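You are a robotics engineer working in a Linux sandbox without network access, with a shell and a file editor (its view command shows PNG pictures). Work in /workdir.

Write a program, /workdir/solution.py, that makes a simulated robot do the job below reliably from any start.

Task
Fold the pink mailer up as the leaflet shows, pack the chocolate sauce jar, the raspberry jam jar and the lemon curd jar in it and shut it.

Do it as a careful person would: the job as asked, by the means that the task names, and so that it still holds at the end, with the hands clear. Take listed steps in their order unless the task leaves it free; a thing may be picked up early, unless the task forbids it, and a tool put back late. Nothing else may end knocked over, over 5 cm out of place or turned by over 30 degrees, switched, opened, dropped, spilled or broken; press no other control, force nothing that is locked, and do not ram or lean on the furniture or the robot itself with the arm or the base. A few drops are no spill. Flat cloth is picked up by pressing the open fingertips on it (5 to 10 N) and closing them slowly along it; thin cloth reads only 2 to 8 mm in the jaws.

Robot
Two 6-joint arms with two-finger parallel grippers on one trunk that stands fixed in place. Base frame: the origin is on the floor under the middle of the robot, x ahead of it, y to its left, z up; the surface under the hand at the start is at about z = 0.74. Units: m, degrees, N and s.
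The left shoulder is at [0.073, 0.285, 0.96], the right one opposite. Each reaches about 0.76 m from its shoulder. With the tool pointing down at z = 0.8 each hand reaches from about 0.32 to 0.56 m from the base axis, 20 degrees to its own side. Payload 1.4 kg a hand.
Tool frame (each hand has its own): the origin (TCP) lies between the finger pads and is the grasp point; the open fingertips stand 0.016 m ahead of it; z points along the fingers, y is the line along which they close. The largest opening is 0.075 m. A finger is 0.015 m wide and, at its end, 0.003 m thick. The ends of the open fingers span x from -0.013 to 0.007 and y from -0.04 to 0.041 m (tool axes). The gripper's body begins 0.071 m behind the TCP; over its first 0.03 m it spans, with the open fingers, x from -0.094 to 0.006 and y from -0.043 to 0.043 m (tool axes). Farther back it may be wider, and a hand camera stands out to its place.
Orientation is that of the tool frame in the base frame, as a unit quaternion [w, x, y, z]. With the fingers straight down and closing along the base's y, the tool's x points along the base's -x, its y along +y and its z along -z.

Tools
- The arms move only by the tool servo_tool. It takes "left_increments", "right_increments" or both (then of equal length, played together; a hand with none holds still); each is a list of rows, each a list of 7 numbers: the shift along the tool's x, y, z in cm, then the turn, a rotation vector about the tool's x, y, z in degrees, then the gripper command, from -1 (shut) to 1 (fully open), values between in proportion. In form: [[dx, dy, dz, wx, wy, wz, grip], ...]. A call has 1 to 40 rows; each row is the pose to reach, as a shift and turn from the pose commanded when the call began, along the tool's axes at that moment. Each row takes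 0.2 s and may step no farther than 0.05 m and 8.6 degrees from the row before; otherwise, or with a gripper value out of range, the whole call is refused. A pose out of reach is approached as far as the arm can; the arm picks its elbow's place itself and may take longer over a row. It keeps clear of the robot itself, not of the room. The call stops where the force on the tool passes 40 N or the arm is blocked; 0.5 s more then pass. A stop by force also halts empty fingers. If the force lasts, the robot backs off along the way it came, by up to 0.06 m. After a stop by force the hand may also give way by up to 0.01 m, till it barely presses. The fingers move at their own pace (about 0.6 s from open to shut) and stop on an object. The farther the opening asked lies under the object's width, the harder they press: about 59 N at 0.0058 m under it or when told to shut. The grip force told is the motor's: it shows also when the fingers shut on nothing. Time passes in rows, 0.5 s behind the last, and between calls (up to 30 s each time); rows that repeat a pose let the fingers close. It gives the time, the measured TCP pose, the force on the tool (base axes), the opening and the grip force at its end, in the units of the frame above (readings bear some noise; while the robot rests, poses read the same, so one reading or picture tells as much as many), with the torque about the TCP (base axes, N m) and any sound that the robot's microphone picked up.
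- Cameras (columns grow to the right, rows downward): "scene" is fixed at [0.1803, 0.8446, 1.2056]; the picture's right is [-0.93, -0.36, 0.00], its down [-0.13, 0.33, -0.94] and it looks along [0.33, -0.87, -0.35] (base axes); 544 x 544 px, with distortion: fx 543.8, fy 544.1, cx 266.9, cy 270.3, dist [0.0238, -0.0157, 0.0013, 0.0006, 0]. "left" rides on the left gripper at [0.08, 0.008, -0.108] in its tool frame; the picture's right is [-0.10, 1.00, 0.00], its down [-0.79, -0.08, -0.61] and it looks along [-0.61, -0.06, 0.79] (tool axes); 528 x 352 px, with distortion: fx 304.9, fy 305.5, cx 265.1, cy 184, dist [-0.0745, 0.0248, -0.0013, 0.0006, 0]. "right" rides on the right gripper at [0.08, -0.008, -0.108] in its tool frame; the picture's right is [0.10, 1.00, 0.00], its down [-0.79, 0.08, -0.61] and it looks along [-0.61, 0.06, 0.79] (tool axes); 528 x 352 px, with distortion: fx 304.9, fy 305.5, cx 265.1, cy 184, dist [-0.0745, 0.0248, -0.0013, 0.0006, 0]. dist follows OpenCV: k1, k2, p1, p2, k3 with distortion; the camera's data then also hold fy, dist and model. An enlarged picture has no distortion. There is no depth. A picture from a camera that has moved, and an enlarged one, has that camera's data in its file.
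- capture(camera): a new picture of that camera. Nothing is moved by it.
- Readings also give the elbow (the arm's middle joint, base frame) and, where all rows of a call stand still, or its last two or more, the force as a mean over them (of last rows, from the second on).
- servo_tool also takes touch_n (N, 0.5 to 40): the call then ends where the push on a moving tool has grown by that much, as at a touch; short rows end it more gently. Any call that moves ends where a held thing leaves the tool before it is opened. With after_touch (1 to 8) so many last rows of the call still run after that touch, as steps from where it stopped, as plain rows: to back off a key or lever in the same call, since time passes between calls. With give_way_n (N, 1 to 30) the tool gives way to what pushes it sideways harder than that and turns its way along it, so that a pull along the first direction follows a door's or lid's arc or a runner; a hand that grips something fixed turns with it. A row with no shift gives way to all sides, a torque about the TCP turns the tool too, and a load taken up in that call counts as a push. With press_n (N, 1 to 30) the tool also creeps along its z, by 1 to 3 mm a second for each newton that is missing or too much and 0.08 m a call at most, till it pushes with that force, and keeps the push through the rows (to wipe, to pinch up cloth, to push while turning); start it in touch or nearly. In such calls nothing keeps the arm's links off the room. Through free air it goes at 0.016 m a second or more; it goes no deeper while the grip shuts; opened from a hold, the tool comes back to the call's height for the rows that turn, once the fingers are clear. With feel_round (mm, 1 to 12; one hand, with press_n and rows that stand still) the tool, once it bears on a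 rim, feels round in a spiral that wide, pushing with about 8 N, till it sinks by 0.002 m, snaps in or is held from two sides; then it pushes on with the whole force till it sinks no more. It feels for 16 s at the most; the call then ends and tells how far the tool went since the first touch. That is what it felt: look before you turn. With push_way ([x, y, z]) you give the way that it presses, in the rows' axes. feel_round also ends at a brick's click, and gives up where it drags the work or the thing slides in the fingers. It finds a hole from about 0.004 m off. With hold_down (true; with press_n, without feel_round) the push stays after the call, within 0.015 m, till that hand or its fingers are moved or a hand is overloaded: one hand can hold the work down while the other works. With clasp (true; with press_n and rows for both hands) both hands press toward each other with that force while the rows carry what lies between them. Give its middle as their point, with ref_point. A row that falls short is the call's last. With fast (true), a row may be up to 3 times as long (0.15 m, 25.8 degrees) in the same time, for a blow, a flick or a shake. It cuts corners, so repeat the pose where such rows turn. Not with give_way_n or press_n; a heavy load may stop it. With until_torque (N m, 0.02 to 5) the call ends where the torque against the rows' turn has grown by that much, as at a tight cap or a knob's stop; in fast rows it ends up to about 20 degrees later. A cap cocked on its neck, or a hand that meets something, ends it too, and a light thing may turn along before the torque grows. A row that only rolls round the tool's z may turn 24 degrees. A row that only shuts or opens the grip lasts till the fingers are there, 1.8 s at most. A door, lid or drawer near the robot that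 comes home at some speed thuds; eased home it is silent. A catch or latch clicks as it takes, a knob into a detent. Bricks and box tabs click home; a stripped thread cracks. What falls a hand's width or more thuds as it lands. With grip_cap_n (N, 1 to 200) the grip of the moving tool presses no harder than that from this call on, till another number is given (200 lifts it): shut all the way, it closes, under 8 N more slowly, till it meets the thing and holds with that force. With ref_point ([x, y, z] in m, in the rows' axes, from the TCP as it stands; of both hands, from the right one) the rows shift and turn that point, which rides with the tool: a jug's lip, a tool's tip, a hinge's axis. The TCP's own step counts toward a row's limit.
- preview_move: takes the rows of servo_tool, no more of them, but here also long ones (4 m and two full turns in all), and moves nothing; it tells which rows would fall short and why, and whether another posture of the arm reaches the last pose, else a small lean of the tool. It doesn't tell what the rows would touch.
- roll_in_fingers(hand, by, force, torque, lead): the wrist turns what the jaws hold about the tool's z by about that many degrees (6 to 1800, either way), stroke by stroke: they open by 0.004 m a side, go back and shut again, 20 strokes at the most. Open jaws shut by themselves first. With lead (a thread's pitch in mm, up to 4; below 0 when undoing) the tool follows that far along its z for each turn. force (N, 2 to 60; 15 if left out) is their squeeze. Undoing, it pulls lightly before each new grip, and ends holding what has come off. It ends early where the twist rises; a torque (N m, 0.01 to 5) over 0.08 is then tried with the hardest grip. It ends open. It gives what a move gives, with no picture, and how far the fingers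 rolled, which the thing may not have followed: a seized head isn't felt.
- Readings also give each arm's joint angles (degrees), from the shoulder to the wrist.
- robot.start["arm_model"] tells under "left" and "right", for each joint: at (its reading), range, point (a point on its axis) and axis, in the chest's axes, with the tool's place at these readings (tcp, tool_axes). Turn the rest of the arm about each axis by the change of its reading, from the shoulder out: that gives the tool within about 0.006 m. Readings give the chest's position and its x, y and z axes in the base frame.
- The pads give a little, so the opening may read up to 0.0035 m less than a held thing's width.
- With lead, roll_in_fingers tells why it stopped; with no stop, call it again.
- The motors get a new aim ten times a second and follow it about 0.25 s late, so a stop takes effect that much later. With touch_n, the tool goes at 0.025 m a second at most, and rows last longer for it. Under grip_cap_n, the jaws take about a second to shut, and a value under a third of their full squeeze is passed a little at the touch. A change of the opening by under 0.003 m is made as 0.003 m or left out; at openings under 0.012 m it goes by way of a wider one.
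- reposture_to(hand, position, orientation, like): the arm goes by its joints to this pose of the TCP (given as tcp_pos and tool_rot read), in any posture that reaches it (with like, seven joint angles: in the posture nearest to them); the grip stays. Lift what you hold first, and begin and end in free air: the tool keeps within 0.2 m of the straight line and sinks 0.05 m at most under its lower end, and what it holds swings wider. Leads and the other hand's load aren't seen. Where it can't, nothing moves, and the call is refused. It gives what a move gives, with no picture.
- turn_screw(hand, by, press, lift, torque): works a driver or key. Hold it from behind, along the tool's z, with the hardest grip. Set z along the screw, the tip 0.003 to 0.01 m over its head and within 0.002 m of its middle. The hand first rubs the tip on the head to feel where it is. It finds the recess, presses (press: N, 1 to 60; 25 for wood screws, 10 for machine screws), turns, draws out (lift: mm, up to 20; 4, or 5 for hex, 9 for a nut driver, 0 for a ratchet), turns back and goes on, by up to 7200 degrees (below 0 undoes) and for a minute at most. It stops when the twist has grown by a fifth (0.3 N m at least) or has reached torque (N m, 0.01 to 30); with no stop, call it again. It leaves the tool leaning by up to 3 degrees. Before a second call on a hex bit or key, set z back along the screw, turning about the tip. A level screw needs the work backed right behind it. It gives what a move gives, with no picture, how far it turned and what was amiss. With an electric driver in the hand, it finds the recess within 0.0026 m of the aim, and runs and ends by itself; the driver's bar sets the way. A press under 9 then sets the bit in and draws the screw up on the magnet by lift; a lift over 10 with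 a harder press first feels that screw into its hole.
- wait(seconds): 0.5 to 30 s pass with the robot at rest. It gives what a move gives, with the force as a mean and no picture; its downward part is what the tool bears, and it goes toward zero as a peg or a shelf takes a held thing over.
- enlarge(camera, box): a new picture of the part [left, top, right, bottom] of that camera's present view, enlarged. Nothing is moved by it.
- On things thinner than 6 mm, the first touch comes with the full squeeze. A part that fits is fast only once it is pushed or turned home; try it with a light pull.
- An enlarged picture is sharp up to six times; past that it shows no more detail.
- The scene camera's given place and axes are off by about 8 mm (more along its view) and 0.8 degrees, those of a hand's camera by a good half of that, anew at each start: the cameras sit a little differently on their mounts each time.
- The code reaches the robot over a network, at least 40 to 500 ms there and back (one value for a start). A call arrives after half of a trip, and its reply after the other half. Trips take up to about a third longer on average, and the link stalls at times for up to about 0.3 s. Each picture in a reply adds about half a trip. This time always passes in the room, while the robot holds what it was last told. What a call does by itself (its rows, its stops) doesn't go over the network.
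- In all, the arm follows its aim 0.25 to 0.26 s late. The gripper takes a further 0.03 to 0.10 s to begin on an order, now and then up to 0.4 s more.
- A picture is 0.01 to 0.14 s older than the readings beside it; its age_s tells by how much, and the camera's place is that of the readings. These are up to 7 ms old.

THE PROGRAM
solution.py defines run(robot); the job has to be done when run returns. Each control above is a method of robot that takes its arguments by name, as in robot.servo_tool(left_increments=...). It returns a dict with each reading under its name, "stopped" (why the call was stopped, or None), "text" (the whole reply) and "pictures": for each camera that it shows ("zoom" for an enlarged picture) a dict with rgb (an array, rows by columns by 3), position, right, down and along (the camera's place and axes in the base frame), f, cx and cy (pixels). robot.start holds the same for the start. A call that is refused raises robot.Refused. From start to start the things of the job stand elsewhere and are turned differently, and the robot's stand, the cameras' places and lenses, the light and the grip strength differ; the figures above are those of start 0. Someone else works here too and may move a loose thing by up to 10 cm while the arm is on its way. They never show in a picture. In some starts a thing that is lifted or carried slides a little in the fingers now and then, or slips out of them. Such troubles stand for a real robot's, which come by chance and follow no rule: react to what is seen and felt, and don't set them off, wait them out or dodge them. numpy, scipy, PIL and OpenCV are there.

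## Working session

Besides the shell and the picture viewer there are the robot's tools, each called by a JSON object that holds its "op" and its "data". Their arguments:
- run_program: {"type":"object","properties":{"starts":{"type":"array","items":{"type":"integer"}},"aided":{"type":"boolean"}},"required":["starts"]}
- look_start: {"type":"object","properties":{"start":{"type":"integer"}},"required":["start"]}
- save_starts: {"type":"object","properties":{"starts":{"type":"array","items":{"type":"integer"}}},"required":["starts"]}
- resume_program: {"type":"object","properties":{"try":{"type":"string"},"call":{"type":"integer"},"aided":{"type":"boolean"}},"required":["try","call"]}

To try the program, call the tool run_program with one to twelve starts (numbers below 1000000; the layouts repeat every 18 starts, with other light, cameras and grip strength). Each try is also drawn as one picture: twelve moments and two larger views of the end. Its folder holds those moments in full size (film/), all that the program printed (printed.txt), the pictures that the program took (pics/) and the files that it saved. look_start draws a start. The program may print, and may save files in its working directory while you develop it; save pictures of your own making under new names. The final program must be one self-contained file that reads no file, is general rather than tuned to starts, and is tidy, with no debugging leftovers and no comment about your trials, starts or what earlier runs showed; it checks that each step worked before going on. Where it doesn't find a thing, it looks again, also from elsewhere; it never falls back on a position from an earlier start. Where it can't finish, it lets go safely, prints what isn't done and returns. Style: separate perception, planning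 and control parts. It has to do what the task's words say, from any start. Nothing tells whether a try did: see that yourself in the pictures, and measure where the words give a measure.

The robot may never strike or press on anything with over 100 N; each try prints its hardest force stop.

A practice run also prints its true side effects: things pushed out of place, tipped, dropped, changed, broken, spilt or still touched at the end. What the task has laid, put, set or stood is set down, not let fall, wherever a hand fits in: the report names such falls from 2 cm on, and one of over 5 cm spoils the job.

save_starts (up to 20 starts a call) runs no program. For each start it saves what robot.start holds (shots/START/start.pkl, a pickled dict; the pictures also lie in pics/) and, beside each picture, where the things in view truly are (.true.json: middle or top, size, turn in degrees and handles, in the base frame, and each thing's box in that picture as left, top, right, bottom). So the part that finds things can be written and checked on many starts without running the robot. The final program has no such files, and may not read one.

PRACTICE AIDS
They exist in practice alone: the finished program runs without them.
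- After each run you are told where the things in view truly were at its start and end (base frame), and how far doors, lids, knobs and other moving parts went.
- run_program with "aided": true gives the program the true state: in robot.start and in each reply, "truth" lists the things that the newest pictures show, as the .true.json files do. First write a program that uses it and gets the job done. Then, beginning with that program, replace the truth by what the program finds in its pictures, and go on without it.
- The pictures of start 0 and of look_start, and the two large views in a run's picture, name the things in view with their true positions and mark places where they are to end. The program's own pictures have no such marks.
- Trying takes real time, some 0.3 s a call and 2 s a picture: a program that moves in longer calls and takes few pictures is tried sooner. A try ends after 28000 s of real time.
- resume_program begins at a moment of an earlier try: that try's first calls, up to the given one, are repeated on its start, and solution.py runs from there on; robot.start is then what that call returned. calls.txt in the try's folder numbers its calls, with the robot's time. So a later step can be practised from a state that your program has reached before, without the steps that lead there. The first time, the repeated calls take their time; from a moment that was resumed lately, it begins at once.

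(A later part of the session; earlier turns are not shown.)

```bash
cd /workdir; cat dev/s5_job.py
```

```text
from s4_ctl import *

# ----------------------------------------------------------------------------------------------
# The job
# ----------------------------------------------------------------------------------------------
JARS = ('raspberry jam jar', 'chocolate sauce jar', 'lemon curd jar')
def cheat(*a): pass                                                                     # DEV
def checkpoint(*a): pass                                                                # DEV


class Unfinished(Exception):
    """A step failed however often it was tried."""


class Job:
    def __init__(self, robot):
        self.rig, self.mailer, self.station = Rig(robot), None, MIDDLE
        self.jars, self.doubts = {}, set()

    # ---- Moving about ----

    def travel(self, paths, floor=0):
        things = [self.mailer.cloud() if self.mailer else np.zeros((0, 3)), *map(jar_cloud, self.jars.values())]
        self.rig.travel(paths, Skyline(np.concatenate(things), floor))

    def rest(self, *sides):
        self.travel({side: MIDDLE.hand(side, *REST) for side in sides}, 150)

    def look_from(self, stand, spot, sides=BOTH, floor=100):
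        self.travel({side: Goal(stand.hand(side, *spot), OPENING) for side in sides}, floor)
        self.rig.move({side: self.rig.arms[side].goal for side in sides})
        return [self.rig.look(side) for side in sides]

    # ---- Looking ----

    def find_blank(self):
        views = self.look_from(MIDDLE, OVERVIEWS[0], floor=200)
        self.mailer = Mailer(search_mailer(views, {}, (380, 0, 0), (200, 280, 180)))
        self.rest(*BOTH)

    def calibrate(self):
        sightings, mount_fits = [], {}
        stand = Mailer(np.clip(self.mailer.place, (320, -60, -90), (370, 60, -90)))
        for side, arm in self.rig.arms.items():
            views = []
            for spot in CALIBRATION_VIEWS:
                views += self.look_from(stand, spot, [side], 90)
                found = locate_camera(views[-1], self.mailer)
                if found:
                    sightings.append((side, arm.angles - arm.offset, *found))
            mount_fits[side] = fit_mount(views, arm.nominal_mount)
            self.rest(side)
        offsets, mounts, self.mailer, errors = solve_calibration(
            sightings, {side: arm.nominal_mount for side, arm in self.rig.arms.items()}, mount_fits, self.mailer)
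        note('calibration', errors, offsets, self.mailer.place)
        for side, arm in self.rig.arms.items():
            arm.offset, arm.mount = offsets[side], mounts[side]
        cheat(self, 'frame')                                                            # DEV

    def survey(self):
        for spot in LOOKOUTS:
            self.look_from(self.station, spot)
        cheat(self, 'mailer')                                                           # DEV
        self.doubts = set()

    def find_jars(self):
        for spot in JAR_LOOKOUTS:
            self.look_from(MIDDLE, spot)
        cheat(self, 'jars')                                                             # DEV

    def expect(self, angles):
        self.mailer = self.mailer.but(angles)
        self.doubts |= set(angles)

    # ---- Taking hold of the card ----

    def hold(self, side, how):
        spot, jaw, force = how
        pose = self.mailer.hand(side, *spot, HEEL)
        self.travel({side: Goal(shifted(pose, 70 * UP), jaw)}, 80)
        self.rig.press({side: pose}, force, jaw)
        rep(side, 'hold')

    def pinch(self, side, pose, jaw, what):
        rig = self.rig
        self.travel({side: Goal(backed(pose, 60), jaw)}, 80)
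        rig.reach({side: pose}, step=20, within=2.5)
        rig.grip(side, 0, 60)
        rep(side, 'pinched ' + what)
        if not 1.2 < rig.arms[side].opening < 5:
            raise Trouble(f'the {what} is not in the fingers')

    def pinch_front(self, side, x=-65, pitch=25):
        self.pinch(side, front_pinch(side, self.mailer, x, self.mailer.angles['front'], pitch=pitch).pose, 34, 'front wall')

    def hold_front(self, side, down=6):
        self.pinch_front(side)
        self.rig.move({side: front_pinch(side, self.mailer, -65, 90, 32, 25, down)}, swing=5, hold=1)
        self.expect({'front': 90})

    def hold_tuck(self, side):
        m = self.mailer
        lid = m.angles['lid']
        tuck = max(m.angles['tuck'], 4 - lid)
        offset = m.vector(side, (0, .45 * (tuck - m.angles['tuck']), 0))
        self.pinch(side, shifted(tuck_pinch(side, m, lid, tuck).pose, offset), 60, 'tuck')
        self.expect({'lid': -20, 'tuck': max(tuck, 24)})
        self.rig.move({side: tuck_pinch(side, m, -20, max(tuck, 24), 0, 5)}, hold=1)

    # ---- Moving the mailer ----

    def bring(self, station, within=(18, 25, 7)):
        def go():
            flat = all(self.mailer.angle(side, 'outer wall') < 12 for side in BOTH)
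            self.station = station
            (self.drag if flat else self.carry)(station.place)
        self.ensure('moving the mailer', lambda: (np.abs(self.mailer.place - station.place) < within).all(), go)
        self.station = station

    def drag(self, place, force=5):
        rig = self.rig
        ways = {side: drag_poses(side, self.mailer, place) for side in BOTH}
        self.travel({side: Goal(shifted(ways[side][0], 50 * UP), 0) for side in BOTH}, 80)
        rig.press({side: ways[side][0] for side in BOTH}, force)
        self.mailer = self.mailer.at(place)
        for k in (1, 2, 3, 4, 5, 5, 5):
            goals = {}
            for side, arm in rig.arms.items():
                way = (ways[side][k] - arm.pose)[:3, 3] * (1, 1, 0)
                arm.learn(.5)
                goals[side] = Goal(ways[side][k], force=force * (.4 * way / max(norm(way), 4) - UP))
            rig.move(goals, step=8)
        rig.lift_off(*BOTH, by=80)

    def carry(self, place, side=RIGHT, x=-55):
        self.pinch_front(side, x, 18)
        self.slide(place, side, x)
        self.rig.let_go(side)

    def slide(self, place, side, x):
        stops = [self.mailer.at(p) for p in np.linspace(self.mailer.place, place, 5)]
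        self.mailer = stops[-1]
        self.rig.reach({side: [front_pinch(side, m, x, 88) for m in stops]}, step=12, swing=4, within=2)

    # ---- Front and back walls ----

    def flip_front(self, side=RIGHT):
        """Lift the flat front wall by its edge with one pad while the other fingertip stands in its crease."""
        self.bring(SLANTED, (9, 12, 4))
        rig, arm, m = self.rig, self.rig.arms[side], self.mailer
        self.expect({'front': sprung(112)})

        def stance(*how, **more):
            return flip_goal(side, m, *how, **more)
        wide, lifted = 74, m.angles['front'] > 20
        self.travel({side: stance(-2.5, wide, wide, rise=90)})
        rig.reach({side: stance(-2.5, wide, wide, rise=8)}, step=20)
        rig.move({side: stance(-2.5, wide, wide, rise=-2)}, step=5)
        for _ in range(6):
            press, jaw = 14 if lifted else 20, 43
            rig.move({side: stance(-2.5, wide, wide, press, 0, .35)}, step=12, swing=5, hold=1)
            rig.move({side: [stance(-2.5, 69, j, press, 4, .7) for j in np.linspace(wide - 4, jaw, 7)]}, grip_cap_n=10, hold=2)
            if lifted:
                rig.grip(side, jaw := 0, 14)
            rep(side, 'closed', at=finger_tip(1, arm.opening))
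            grasp = arm.opening + 2
            if grasp > jaw + 10:
                rig.move({side: [stance(roll, grasp, jaw, *lookup({15: (press, 4), 38: (12, -1), 65: (10, -2.5)}, roll))
                                 for roll in np.linspace(2, 52, 6)]}, swing=6, grip_cap_n=15)
                lifted |= arm.opening > jaw + 4
                rep(side, 'rolled', at=finger_tip(1, arm.opening))
            if arm.opening < (20 if jaw else 42):
                break
            rig.move({side: [stance(18, grasp, jaw, 12), stance(18, wide - 2, wide - 2, 12)]}, swing=5, hold=1)
        else:
            raise Trouble('the front wall would not lift')
        rig.move({side: front_pinch(side, m, 25, 90, 5, down=8)}, grip_cap_n=60, hold=2)
        rep(side, 'pinched')
        rig.move({side: [front_pinch(side, m, 25, angle, 5, down=down) for angle, down in ((112, 7), (90, 5), (62, 0))]}, swing=5)
        rig.let_go(side, 24)

    def fold_front(self, side=RIGHT):
        rig, m = self.rig, self.mailer
        self.pinch_front(side, 25, 18)
        self.expect({'front': 85})
        rig.move({side: [front_pinch(side, m, 25, angle, down=6) for angle in stations(m.angles['front'], 120, 15)]}, swing=6)
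        for angle in (135, 147, 156):
            rig.move({side: front_pinch(side, m, 25, angle, down=7)}, swing=5, hold=1)
            rep(side, 'overbent')
        rig.move({side: [front_pinch(side, m, 25, angle, down=down) for angle, down in ((130, 5), (105, 3), (88, 1))]}, swing=6)
        rig.let_go(side)

    def start_back(self, side=RIGHT, x=-55):
        """Break the back crease by lifting the base, then hook the far end of the lid and raise it."""
        rig = self.rig
        if self.mailer.angles['back'] < 10:
            self.pinch_front(side, x, 18)
            self.slide(CREASING.place, side, x)
            self.station, m = CREASING, self.mailer
            self.hold(-side, ON_BACK_WALL)
            self.expect({'back': 15, 'base': 15})

            def lifted(angle, force=0):
                goal = front_pinch(side, m.but({'base': angle}), x, 86)
                return Goal(goal.pose, 0, m.vector(side, (0, *(force * polar(90 - angle)))), goal.at)
            rig.sweep(side, [lifted(a, 2) for a in np.linspace(12, 46, 4)], [lifted(a) for a in (36, 28, 20)])
            rig.withdraw(-side, 30)
            rig.move({side: [lifted(12), lifted(0, -1)]}, step=12)
            rig.let_go(side)
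        self.hold(-side, ON_BASE)
        self.expect({'base': 0})
        self.raise_back(side, 70, sprung(70))
        rig.withdraw(-side, 90)

    def raise_back(self, side, top, after):
        rig, m = self.rig, self.mailer
        rest = m.angles['back']
        path = hook_path(side, m, back_goal(side, m, rest - 6).pose, 6)
        self.travel({side: path[0]})
        rig.reach({side: path[1:]}, step=20, within=3)
        self.expect({'back': after, 'lid': m.angles['lid']})
        angles = [a for a in (*range(20, 101, 16), 108, 111, 113, 115, 128, 140, 150) if rest < a < top - 3] + [top]
        rig.sweep(side, [back_goal(side, m, a, ramp(a - rest, -10, 40)) for a in angles],
                  [back_goal(side, m, a) for a in [*(a for a in angles[-2::-1] if a > after - 14), after - 14]])
        rig.move({side: shifted(rig.arms[side].goal.pose, m.vector(side, (-45, 0, 60)))})

    def fold_back(self, side=RIGHT):
        self.hold(-side, ON_FLAP)
        self.raise_back(side, 156, 81)
        self.rig.withdraw(-side)

    # ---- Ears and side walls ----

    def bend(self, side, name, top, lead=16):
        """Push one panel over to the top angle with the shut fingers."""
        rig, m = self.rig, self.mailer
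        rest, way = m.angle(side, name), np.sign(top)
        first = push_goal(side, m, name, rest - way * lead).pose
        self.travel({side: Goal(backed(first, 70), 0)})
        rig.reach({side: first}, step=20, within=2.5)
        self.expect({named(side, name): sprung(top)})
        if 'ear' in name:
            m = m.but({name.split()[0]: 74})
        rig.sweep(side, [push_goal(side, m, name, a, ramp(way * (a - rest), -10, 20)) for a in stations(rest + way * 5, top, 19)],
                  [push_goal(side, m, name, a) for a in stations(top - way * 10, sprung(top) - way * lead, 15)])
        rig.withdraw(side)

    def fold_ears(self, side):
        self.bring(HOME)
        self.hold(-side, ON_FLAP)
        for name in ('back ear', 'front ear'):
            if self.mailer.angle(side, name) < 82:
                self.bend(side, name, 172)
        self.expect({'front': 74, 'back': 62})
        self.rig.withdraw(-side)

    def raise_flap(self, side):
        """Tilt the mailer by its front wall, get a finger under the side flap and crease it."""
        self.bring(HOME)
        rig, m = self.rig, self.mailer
        self.pinch_front(-side)
        held = front_pinch(-side, m, -65, 89, 32, 25)
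        above, beside, under = hook_path(side, m, side_goal(side, m, 14).pose, 8)
        self.travel({side: above}, 100)
        rig.reach({-side: [held, shifted(held.pose, 45 * UP)], side: beside}, step=15, within=2.5)
        rig.reach({side: under}, step=15, within=3)
        self.expect({'front': 85, part(side, 'outer wall'): 45})
        rig.move({-side: [held, Goal(held.pose, 0, -5 * UP, held.at)], side: side_goal(side, m, 22)}, step=10, hold=1)
        rig.sweep(side, [side_goal(side, m, a, 1) for a in stations(35, 117, 16)], [side_goal(side, m, a) for a in (100, 84, 66, 50)])
        rig.move({side: shifted(rig.arms[side].goal.pose, m.vector(side, (-25, 0, 50)))})
        rig.let_go(-side)

    def roll_wall(self, side):
        """Fold the side flap up, over the ears and down inside, and press its tabs home."""
        self.bring(HOME)
        rig, arm = self.rig, self.rig.arms[side]
        self.hold_front(-side)
        if self.mailer.angles['back'] < 80:
            self.raise_back(side, 99, 83)
        m = self.mailer
        fold = max(m.angle(side, 'outer wall') - 15, 14)
        path = hook_path(side, m, side_goal(side, m, fold).pose, 8)
        self.travel({side: path[0]})
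        rig.reach({side: path[1:]}, within=3)
        self.expect({part(side, name): 90 for name in SIDE_CREASES} | {'back': 90})
        rig.sweep(side, [side_goal(side, m, a, 1) for a in stations(fold + 18, 117, 16)])
        for fold in stations(130, 250, 12):
            rig.follow(side, side_goal(side, m, fold, 2 * (fold < 205)), .5, step=10, grip_cap_n=15)
            rep(side, 'roll %d' % fold, 2, at=finger_tip(-1, arm.opening))
        height = m.local(side, apply(arm.pose, (3, 0, 16)))[2] + 1
        for jaw, squeeze in ((20, 15), (8, 15), (0, 25), (0, 40)):
            rig.move({side: wall_clamp(side, m, jaw, height)}, grip_cap_n=squeeze, hold=3)
            rep(side, 'squeeze %d' % squeeze, at=finger_tip(-1, arm.opening))
        seated = arm.opening < 14
        rig.let_go(side, 40)
        if seated:
            self.hold(side, ON_WALL_TOP)
            rig.lift_off(side)
        rig.let_go(-side)

    # ---- Jars ----

    def take_jar(self, name):
        rig, place = self.rig, self.jars[name]
        side = jar_side(place)
        others = [other for key, other in self.jars.items() if key != name]
        pose = jar_grasp(side, place, others)
        self.travel({side: Goal(shifted(pose, 70 * UP), OPENING)}, 60)
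        rig.move({side: rig.arms[side].goal})
        rig.look(side)
        cheat(self, 'jars')                                                             # DEV
        if norm(self.jars[name] - place) > 25:
            raise Trouble(f'the {name} has been moved')
        pose = shifted(pose, (*(self.jars[name] - place), 0))
        rig.reach({side: pose}, step=15, within=2.5)
        rig.grip(side, 0, 30)
        rep(side, 'took ' + name, at=(0, 0, 0))
        if not 37 < rig.arms[side].opening < 47:
            raise Trouble(f'the {name} is not in the fingers')
        rig.arms[side].laden = True
        del self.jars[name]
        rig.move({side: shifted(pose, 15 * UP)}, step=10)
        return side, pose

    def set_jar(self, side, name, pose, jaw):
        rig, arm = self.rig, self.rig.arms[side]
        self.jars[name] = pose[:2, 3]
        rig.move({side: shifted(pose, 9 * UP)}, step=15, hold=1)
        rig.settle([side], 1.5)
        rig.move({side: Goal(pose, force=-3 * UP, at=(0, 0, 0))}, step=4, hold=1)
        rep(side, 'set ' + name, at=(0, 0, 0))
        arm.laden = False
        rig.move({side: [pose, Goal(pose, jaw)]}, hold=2)
        rig.move({side: shifted(pose, 75 * UP)}, step=12)

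    def in_the_way(self):
        room = needed_room(self.mailer)
        spots = {name: parking_spot(place, [p for key, p in self.jars.items() if key != name], room) for name, place in self.jars.items()}
        return {name: spot for name, spot in spots.items() if spot is not None and norm(spot - self.jars[name]) > 15}

    def park_jar(self):
        name, spot = next(iter(self.in_the_way().items()))
        side, pose = self.take_jar(name)
        pose = jar_grasp(side, spot, self.jars.values(), [pitch_of(pose)])
        self.travel({side: shifted(pose, 15 * UP)}, 10)
        self.set_jar(side, name, pose, OPENING)

    def packed(self, name):
        x, y, _ = np.abs(self.mailer.local(LEFT, (*self.jars[name], TABLE)))
        return x < 78 and y < 40

    def pack_jar(self, name, slot):
        self.bring(HOME)
        rig, m = self.rig, self.mailer
        side, pose = self.take_jar(name)
        pose = m.hand(side, (-side * slot[0], slot[1], GRIP_HEIGHT + CARD), 0, pitch_of(pose), at=(0, 0, 0))
        self.travel({side: shifted(pose, m.vector(side, (-165 + side * slot[0], -10, 15)))}, 10)
        rig.move({side: [shifted(pose, m.vector(side, (-155 + side * slot[0], -5, 75))), shifted(pose, 75 * UP)]}, step=25)
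        rig.settle([side], 2)
        self.set_jar(side, name, pose, 54)

    # ---- Lid ----

    def lean_lid(self, side=LEFT):
        self.bring(HOME)
        self.hold_front(-side, 8)
        self.bend(side, 'lid', -52, 12)
        self.rig.let_go(-side)

    def fold_wing(self, side):
        self.bring(HOME)
        self.hold_tuck(-side)
        self.bend(side, 'wing', 174, 18)
        self.rig.let_go(-side)

    def fold_tuck(self, side=LEFT, top=100):
        self.bring(HOME)
        rig, m = self.rig, self.mailer
        self.hold_tuck(side)
        self.expect({'tuck': sprung(top)})
        for tuck in stations(45, top, 20):
            rig.follow(side, tuck_pinch(side, m, -24, tuck, 0, 3), .5, swing=6)
        rep(side, 'tuck')
        rig.arms[side].trim = np.zeros(6)
        rig.move({side: [tuck_pinch(side, m, -20, tuck) for tuck in stations(top - 10, sprung(top), 15)]}, swing=6)
        rig.let_go(side)

    def shut(self, side=LEFT, top=122, low=46):
        """Lower the lid, curl the tuck in behind the front wall and press the lid down."""
        self.bring(HOME, (14, 25, 6))
        rig, arm, m = self.rig, self.rig.arms[side], self.mailer
        lid, tuck = m.angles['lid'], m.angles['tuck']
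        first = straddle(side, m, lid - 2, tuck - 5, wide=OPENING).pose
        self.travel({side: Goal(shifted(first, 30 * UP), OPENING)})
        rig.reach({side: first}, step=15, within=2.5)
        self.expect({'lid': low, 'tuck': 70})
        for angle in stations(min(lid + 8, low), low, 12):
            rig.follow(side, straddle(side, m, angle, np.interp(angle, (lid, lid + 30), (tuck, 70)), 0, 2.5, OPENING), .5, step=10)
        rep(side, 'lowered', at=finger_tip(-1, arm.opening))
        self.travel({-side: Goal(backstop(-side, m, 72, 70), OPENING)})
        rig.reach({-side: [backstop(-side, m, 72, 10), backstop(-side, m, 58, 8)]}, step=15, within=2)
        rig.press({-side: backstop(-side, m, 58, 0)}, 14, OPENING)
        arm.trim = np.zeros(6)
        for angle in stations(80, top, 11):
            rig.follow(side, straddle(side, m, low + 2, angle, np.interp(angle, (70, 105), (1, 4)), 3), .6, step=10, grip_cap_n=25, hold=1)
            rep(side, 'tuck %d' % angle, 2, at=finger_tip(-1, arm.opening))
        for angle in (56, 62, 68):
            rig.follow(side, straddle(side, m, angle, top - 4, 3, 4), .5, step=10, hold=1)
            rep(side, 'lid %d' % angle, at=finger_tip(-1, arm.opening))
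        self.expect({'lid': 90, 'tuck': 90})
        for step in ((71, 30, 42, 4), (73, 16, 42, 4), (75, 4, 48, 4), (82, -4, 58, 5), (90, -6, 62, 7), (92, -6, 62, 12)):
            rig.follow(side, lid_press(side, m, *step), .3, step=8, hold=1)
            rep(side, 'press %d' % step[0], 2, at=finger_tip(1, arm.opening))
        rig.lift_off(side)
        rig.lift_off(-side, by=90)

    # ---- Sequence ----

    def release(self):
        """Let go of everything gently and draw both hands back."""
        rig = self.rig
        for side, arm in rig.arms.items():
            try:
                arm.trim, pose = np.zeros(6), arm.pose
                if arm.laden and arm.opening > 30:
                    rig.move({side: shifted(pose, UP * (TABLE + GRIP_HEIGHT - pose[2, 3]))}, step=6, hold=1)
                arm.laden = False
                rig.move({side: Goal(arm.pose, min(arm.opening + 22, OPENING))}, step=8, hold=2)
                if self.mailer and Skyline(self.mailer.cloud(), 60).lack(side, arm.pose, arm.opening) > 0:
                    rig.withdraw(side)
            except Trouble as trouble:
                note('release', trouble)

    def ensure(self, what, done, act, look=None, tries=3):
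        """Act, and look at the outcome, until it is done."""
        for attempt in range(tries + 1):
            if done():
                return
            if attempt == tries:
                raise Unfinished(what)
            note('--', what, attempt)
            try:
                act()
            except Trouble as trouble:
                print(f'{what}: {trouble}')
                note('TROUBLE', trouble)
                self.release()
            (look or self.survey)()
            checkpoint(self, what)

    def angle(self, name, side=LEFT):
        return self.mailer.angle(side, name)

    def prepare(self):
        self.find_blank()
        self.calibrate()
        self.find_jars()
        checkpoint(self, 'calibrated')
        self.ensure('making room', lambda: not self.in_the_way(), self.park_jar, self.find_jars, 6)

    def fold_tray(self):
        self.ensure('lifting the front wall', lambda: self.angle('front') > 45, self.flip_front)
        self.ensure('folding the front wall', lambda: self.angle('front') > 76, self.fold_front)
        self.ensure('lifting the back wall', lambda: self.angle('back') > 24, self.start_back)
        self.ensure('folding the back wall', lambda: self.angle('back') > 70, self.fold_back)
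        for side in (RIGHT, LEFT):
            self.ensure('folding the ' + part(side, 'ears'), lambda: min(self.angle(n, side) for n in ('front ear', 'back ear')) > 82,
                        lambda: self.fold_ears(side))
        for side in (LEFT, RIGHT):
            self.ensure('raising the ' + part(side, 'outer wall'), lambda: self.angle('outer wall', side) > 28, lambda: self.raise_flap(side))
        for side in (RIGHT, LEFT):
            self.ensure('locking the ' + part(side, 'inner wall'), lambda: sum(self.angle(n, side) for n in SIDE_CREASES) > 262,
                        lambda: self.roll_wall(side))

    def pack(self):
        self.ensure('opening the lid', lambda: self.angle('lid') < -12, self.lean_lid)
        self.find_jars()
        for name, slot in zip(sorted(JARS, key=lambda name: -self.jars[name][1]), SLOTS):
            self.ensure('packing the ' + name, lambda: self.packed(name), lambda: self.pack_jar(name, slot), self.survey_all)

    def survey_all(self):
        self.survey()
        cheat(self, 'jars')                                                             # DEV

    def close(self):
        for side in BOTH:
            self.ensure('folding the ' + part(side, 'wing'), lambda: self.angle('wing', side) > 84, lambda: self.fold_wing(side))
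        self.ensure('folding the tuck', lambda: self.angle('tuck') > 42, self.fold_tuck)
        self.ensure('shutting the lid', lambda: self.angle('lid') > 85, self.shut)
```

```bash
cd /workdir; for s in 17 10; do echo "=== $s"; cut -c1-200 runs/057_start$s/log.txt; done
```

```text
=== 17
calibration [2.8 1.8 2.7 2.6 2.2 2.6 1.7 2.4 2.6 1.8 1.4 1.6] {-1: array([ 1.1, -0.8,  0.8, -1.9, -0.3,  0.2]), 1: array([ 2.1, -0.6,  0.8,  1.8,  0.9, -1.5])} [290.6  -7.9 -60.6]
frame offset [-2.4 -4.9 -1.6]
== CK 51 calibrated t=85.0 (291 -8 -61) 
   jars rasp [481.8 456.9] choc [ 564.3 -273.7] lemo [ 480.1 -241.3] | true [481.8 456.9] t0 [ 564.3 -273.7] t0 [ 480.1 -241.3] t0
-- making room 0
#57 took chocolate sauce jar r [-366  106   22] miss [0 2 2] w42.5/29 F [ 0 -2  0] (291 -8 -61) 
#61 set chocolate sauce jar r [-358  -39   23] miss [-5  6  1] w42.5/29 F [ 0 -1  3] (291 -8 -61) 
== CK 71 making room t=114.8 (291 -8 -61) 
   jars rasp [481.8 456.9] lemo [ 480.1 -241.3] choc [ 437.4 -337.1] | true [481.8 456.9] t0 [ 437.4 -337.1] t0 [ 480.1 -241.3] t0
-- making room 1
#77 took lemon curd jar r [-296   50   22] miss [0 1 2] w42.5/28 F [1 0 0] (291 -8 -61) 
#83 set lemon curd jar r [-269 -177   25] miss [-1  1 -1] w42.5/28 F [ 1 -2  4] (291 -8 -61) 
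== CK 93 making room t=149.7 (291 -8 -61) 
   jars rasp [481.8 456.9] choc [ 437.4 -337.1] lemo [ 271.6 -327.5] | true [481.8 456.9] t0 [ 437.4 -337.1] t0 [ 271.6 -327.5] t0
-- lifting the front wall 0
-- moving the mailer 0
== CK 115 moving the mailer t=191.1 (326 -24 -106) 
-- moving the mailer 1
== CK 136 moving the mailer t=225.9 (339 -28 -113) 
-- moving the mailer 2
== CK 159 moving the mailer t=261.4 (349 -31 -119) 
#165 closed r [ 30 -55   6] miss [-1  4 -2] w68.8/12 F [-1 -4 24] (347 -29 -119) 
#166 rolled r [ 29 -56   7] miss [ 0 -2  7] w45.0/0 F [0 2 8] (348 -31 -119) front:12
#169 closed r [ 29 -61   6] miss [ 0  7 -2] w61.2/11 F [ 0 -5 22] (347 -29 -119) front:12
#170 rolled r [ 28 -63  15] miss [ 1 10 -6] w49.7/8 F [-1 -1 13] (347 -29 -119) front:70
#173 STOP stopped in row 7 (right hand): the held thing left the tool; the commanded pose is now the measured one
#175 closed r [ 30 -67   6] miss [ -1 -17  -3] w2.5/14 F [ 0 -3 18] (341 -25 -119) front:82
#176 pinched r [ 27 -61   6] miss [1 5 2] w2.2/59 F [-2 -3  8] (346 -29 -119) front:88
== CK 188 lifting the front wall t=369.6 (348 -37 -118) front:52
-- folding the front wall 0
#189  > right hand OOR: row 9 (row 9: the arm would meet the robot's body; short by 0.014 m and 2.0 degrees)
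TROUBLE a pose was out of reach
== CK 200 folding the front wall t=388.0 (348 -37 -118) front:52
-- folding the front wall 1
#201  > right hand OOR: row 10 (row 10: the arm would meet the robot's body; short by 0.034 m and 0.0 degrees)
TROUBLE a pose was out of reach
== CK 212 folding the front wall t=406.7 (348 -37 -118) front:52
-- folding the front wall 2
#213  > right hand OOR: row 9 (row 9: the arm would meet the robot's body; short by 0.005 m and 1.0 degrees)
TROUBLE a pose was out of reach
== CK 224 folding the front wall t=425.2 (348 -37 -118) front:52
FAILED heckpoint(job,'end')
                   ~~~~~~~~~~~~~^^
  File "/workdir/dev/s5_job.py", line 463, in fold_tray
    self.ensure('folding the front wall', lambda: self.angle('front') > 76, self.fold_front)
    ~~~~~~~~~~~^^^^^^^^^^^^^^^^^^^^^^^^^^^^^^^^^^^^^^^^^^^^^^^^^^^^^^^^^^^^^^^^^^^^^^^^^^^^^
  File "/workdir/dev/s5_job.py", line 440, in ensure
    raise Unfinished(what)
s5_job.Unfinished: folding the front wall

=== 10
calibration 0.0 {-1: array([0., 0., 0., 0., 0., 0.]), 1: array([0., 0., 0., 0., 0., 0.])} [ 316. -262.  -50.]
frame offset [  59. -138.   48.]
== CK 51 calibrated t=79.7 (316 -262 -50) 
   jars rasp [231.2   4. ] choc [ 764.9 -370.2] lemo [652.  -66.7] | true [231.2   4. ] t0 [ 764.9 -370.2] t0 [652.  -66.7] t0
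-- making room 0
#59 took raspberry jam jar l [-258  106   26] miss [-1  0 -2] w0.0/16 F [0 0 1] (315 -263 -50) 
TROUBLE the raspberry jam jar is not in the fingers
== CK 71 making room t=109.5 (317 -263 -51) 
   jars rasp [231.2   4. ] choc [ 764.9 -370.2] lemo [652.  -66.7] | true [231.2   4. ] t0 [ 764.9 -370.2] t0 [652.  -66.7] t0
-- making room 1
#76 took raspberry jam jar l [-257  107   26] miss [-1  0 -2] w0.0/44 F [-1  0  1] (316 -263 -50) 
TROUBLE the raspberry jam jar is not in the fingers
== CK 88 making room t=136.1 (315 -264 -50) 
   jars rasp [231.2   4. ] choc [ 764.9 -370.2] lemo [652.  -66.7] | true [231.2   4. ] t0 [ 764.9 -370.2] t0 [652.  -66.7] t0
-- making room 2
#96 took raspberry jam jar l [-256  105   26] miss [-2  1 -2] w0.0/13 F [1 0 2] (315 -265 -50) 
TROUBLE the raspberry jam jar is not in the fingers
== CK 108 making room t=165.9 (315 -265 -50) 
   jars rasp [231.2   4. ] choc [ 764.9 -370.2] lemo [652.  -66.7] | true [231.2   4. ] t0 [ 764.9 -370.2] t0 [652.  -66.7] t0
-- making room 3
#116 took raspberry jam jar l [-256  105   26] miss [-3  1 -2] w0.0/30 F [0 0 4] (315 -266 -49) 
TROUBLE the raspberry jam jar is not in the fingers
== CK 128 making room t=196.0 (315 -266 -49) 
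   jars rasp [231.2   4. ] choc [ 764.9 -370.2] lemo [652.  -66.7] | true [231.2   4. ] t0 [ 764.9 -370.2] t0 [652.  -66.7] t0
-- making room 4
#136 took raspberry jam jar l [-254  105   26] miss [-4  1 -2] w0.0/0 F [ 1 -1  3] (314 -267 -49) 
TROUBLE the raspberry jam jar is not in the fingers
== CK 148 making room t=226.1 (313 -268 -49) 
   jars rasp [231.2   4. ] choc [ 764.9 -370.2] lemo [652.  -66.7] | true [231.2   4. ] t0 [ 764.9 -370.2] t0 [652.  -66.7] t0
-- making room 5
#154 took raspberry jam jar l [-256  106   26] miss [-2  0 -2] w0.0/43 F [0 0 1] (313 -269 -48) 
TROUBLE the raspberry jam jar is not in the fingers
== CK 166 making room t=253.3 (313 -268 -49) 
   jars rasp [231.2   4. ] choc [ 764.9 -370.2] lemo [652.  -66.7] | true [231.2   4. ] t0 [ 764.9 -370.2] t0 [652.  -66.7] t0
FAILED se(); job.rest(*BOTH); checkpoint(job,'end')
    ~~~~~~~~~~~^^
  File "/workdir/dev/s5_job.py", line 459, in prepare
    self.ensure('making room', lambda: not self.in_the_way(), self.park_jar, self.find_jars, 6)
    ~~~~~~~~~~~^^^^^^^^^^^^^^^^^^^^^^^^^^^^^^^^^^^^^^^^^^^^^^^^^^^^^^^^^^^^^^^^^^^^^^^^^^^^^^^^
  File "/workdir/dev/s5_job.py", line 440, in ensure
    raise Unfinished(what)
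s5_job.Unfinished: making room
```

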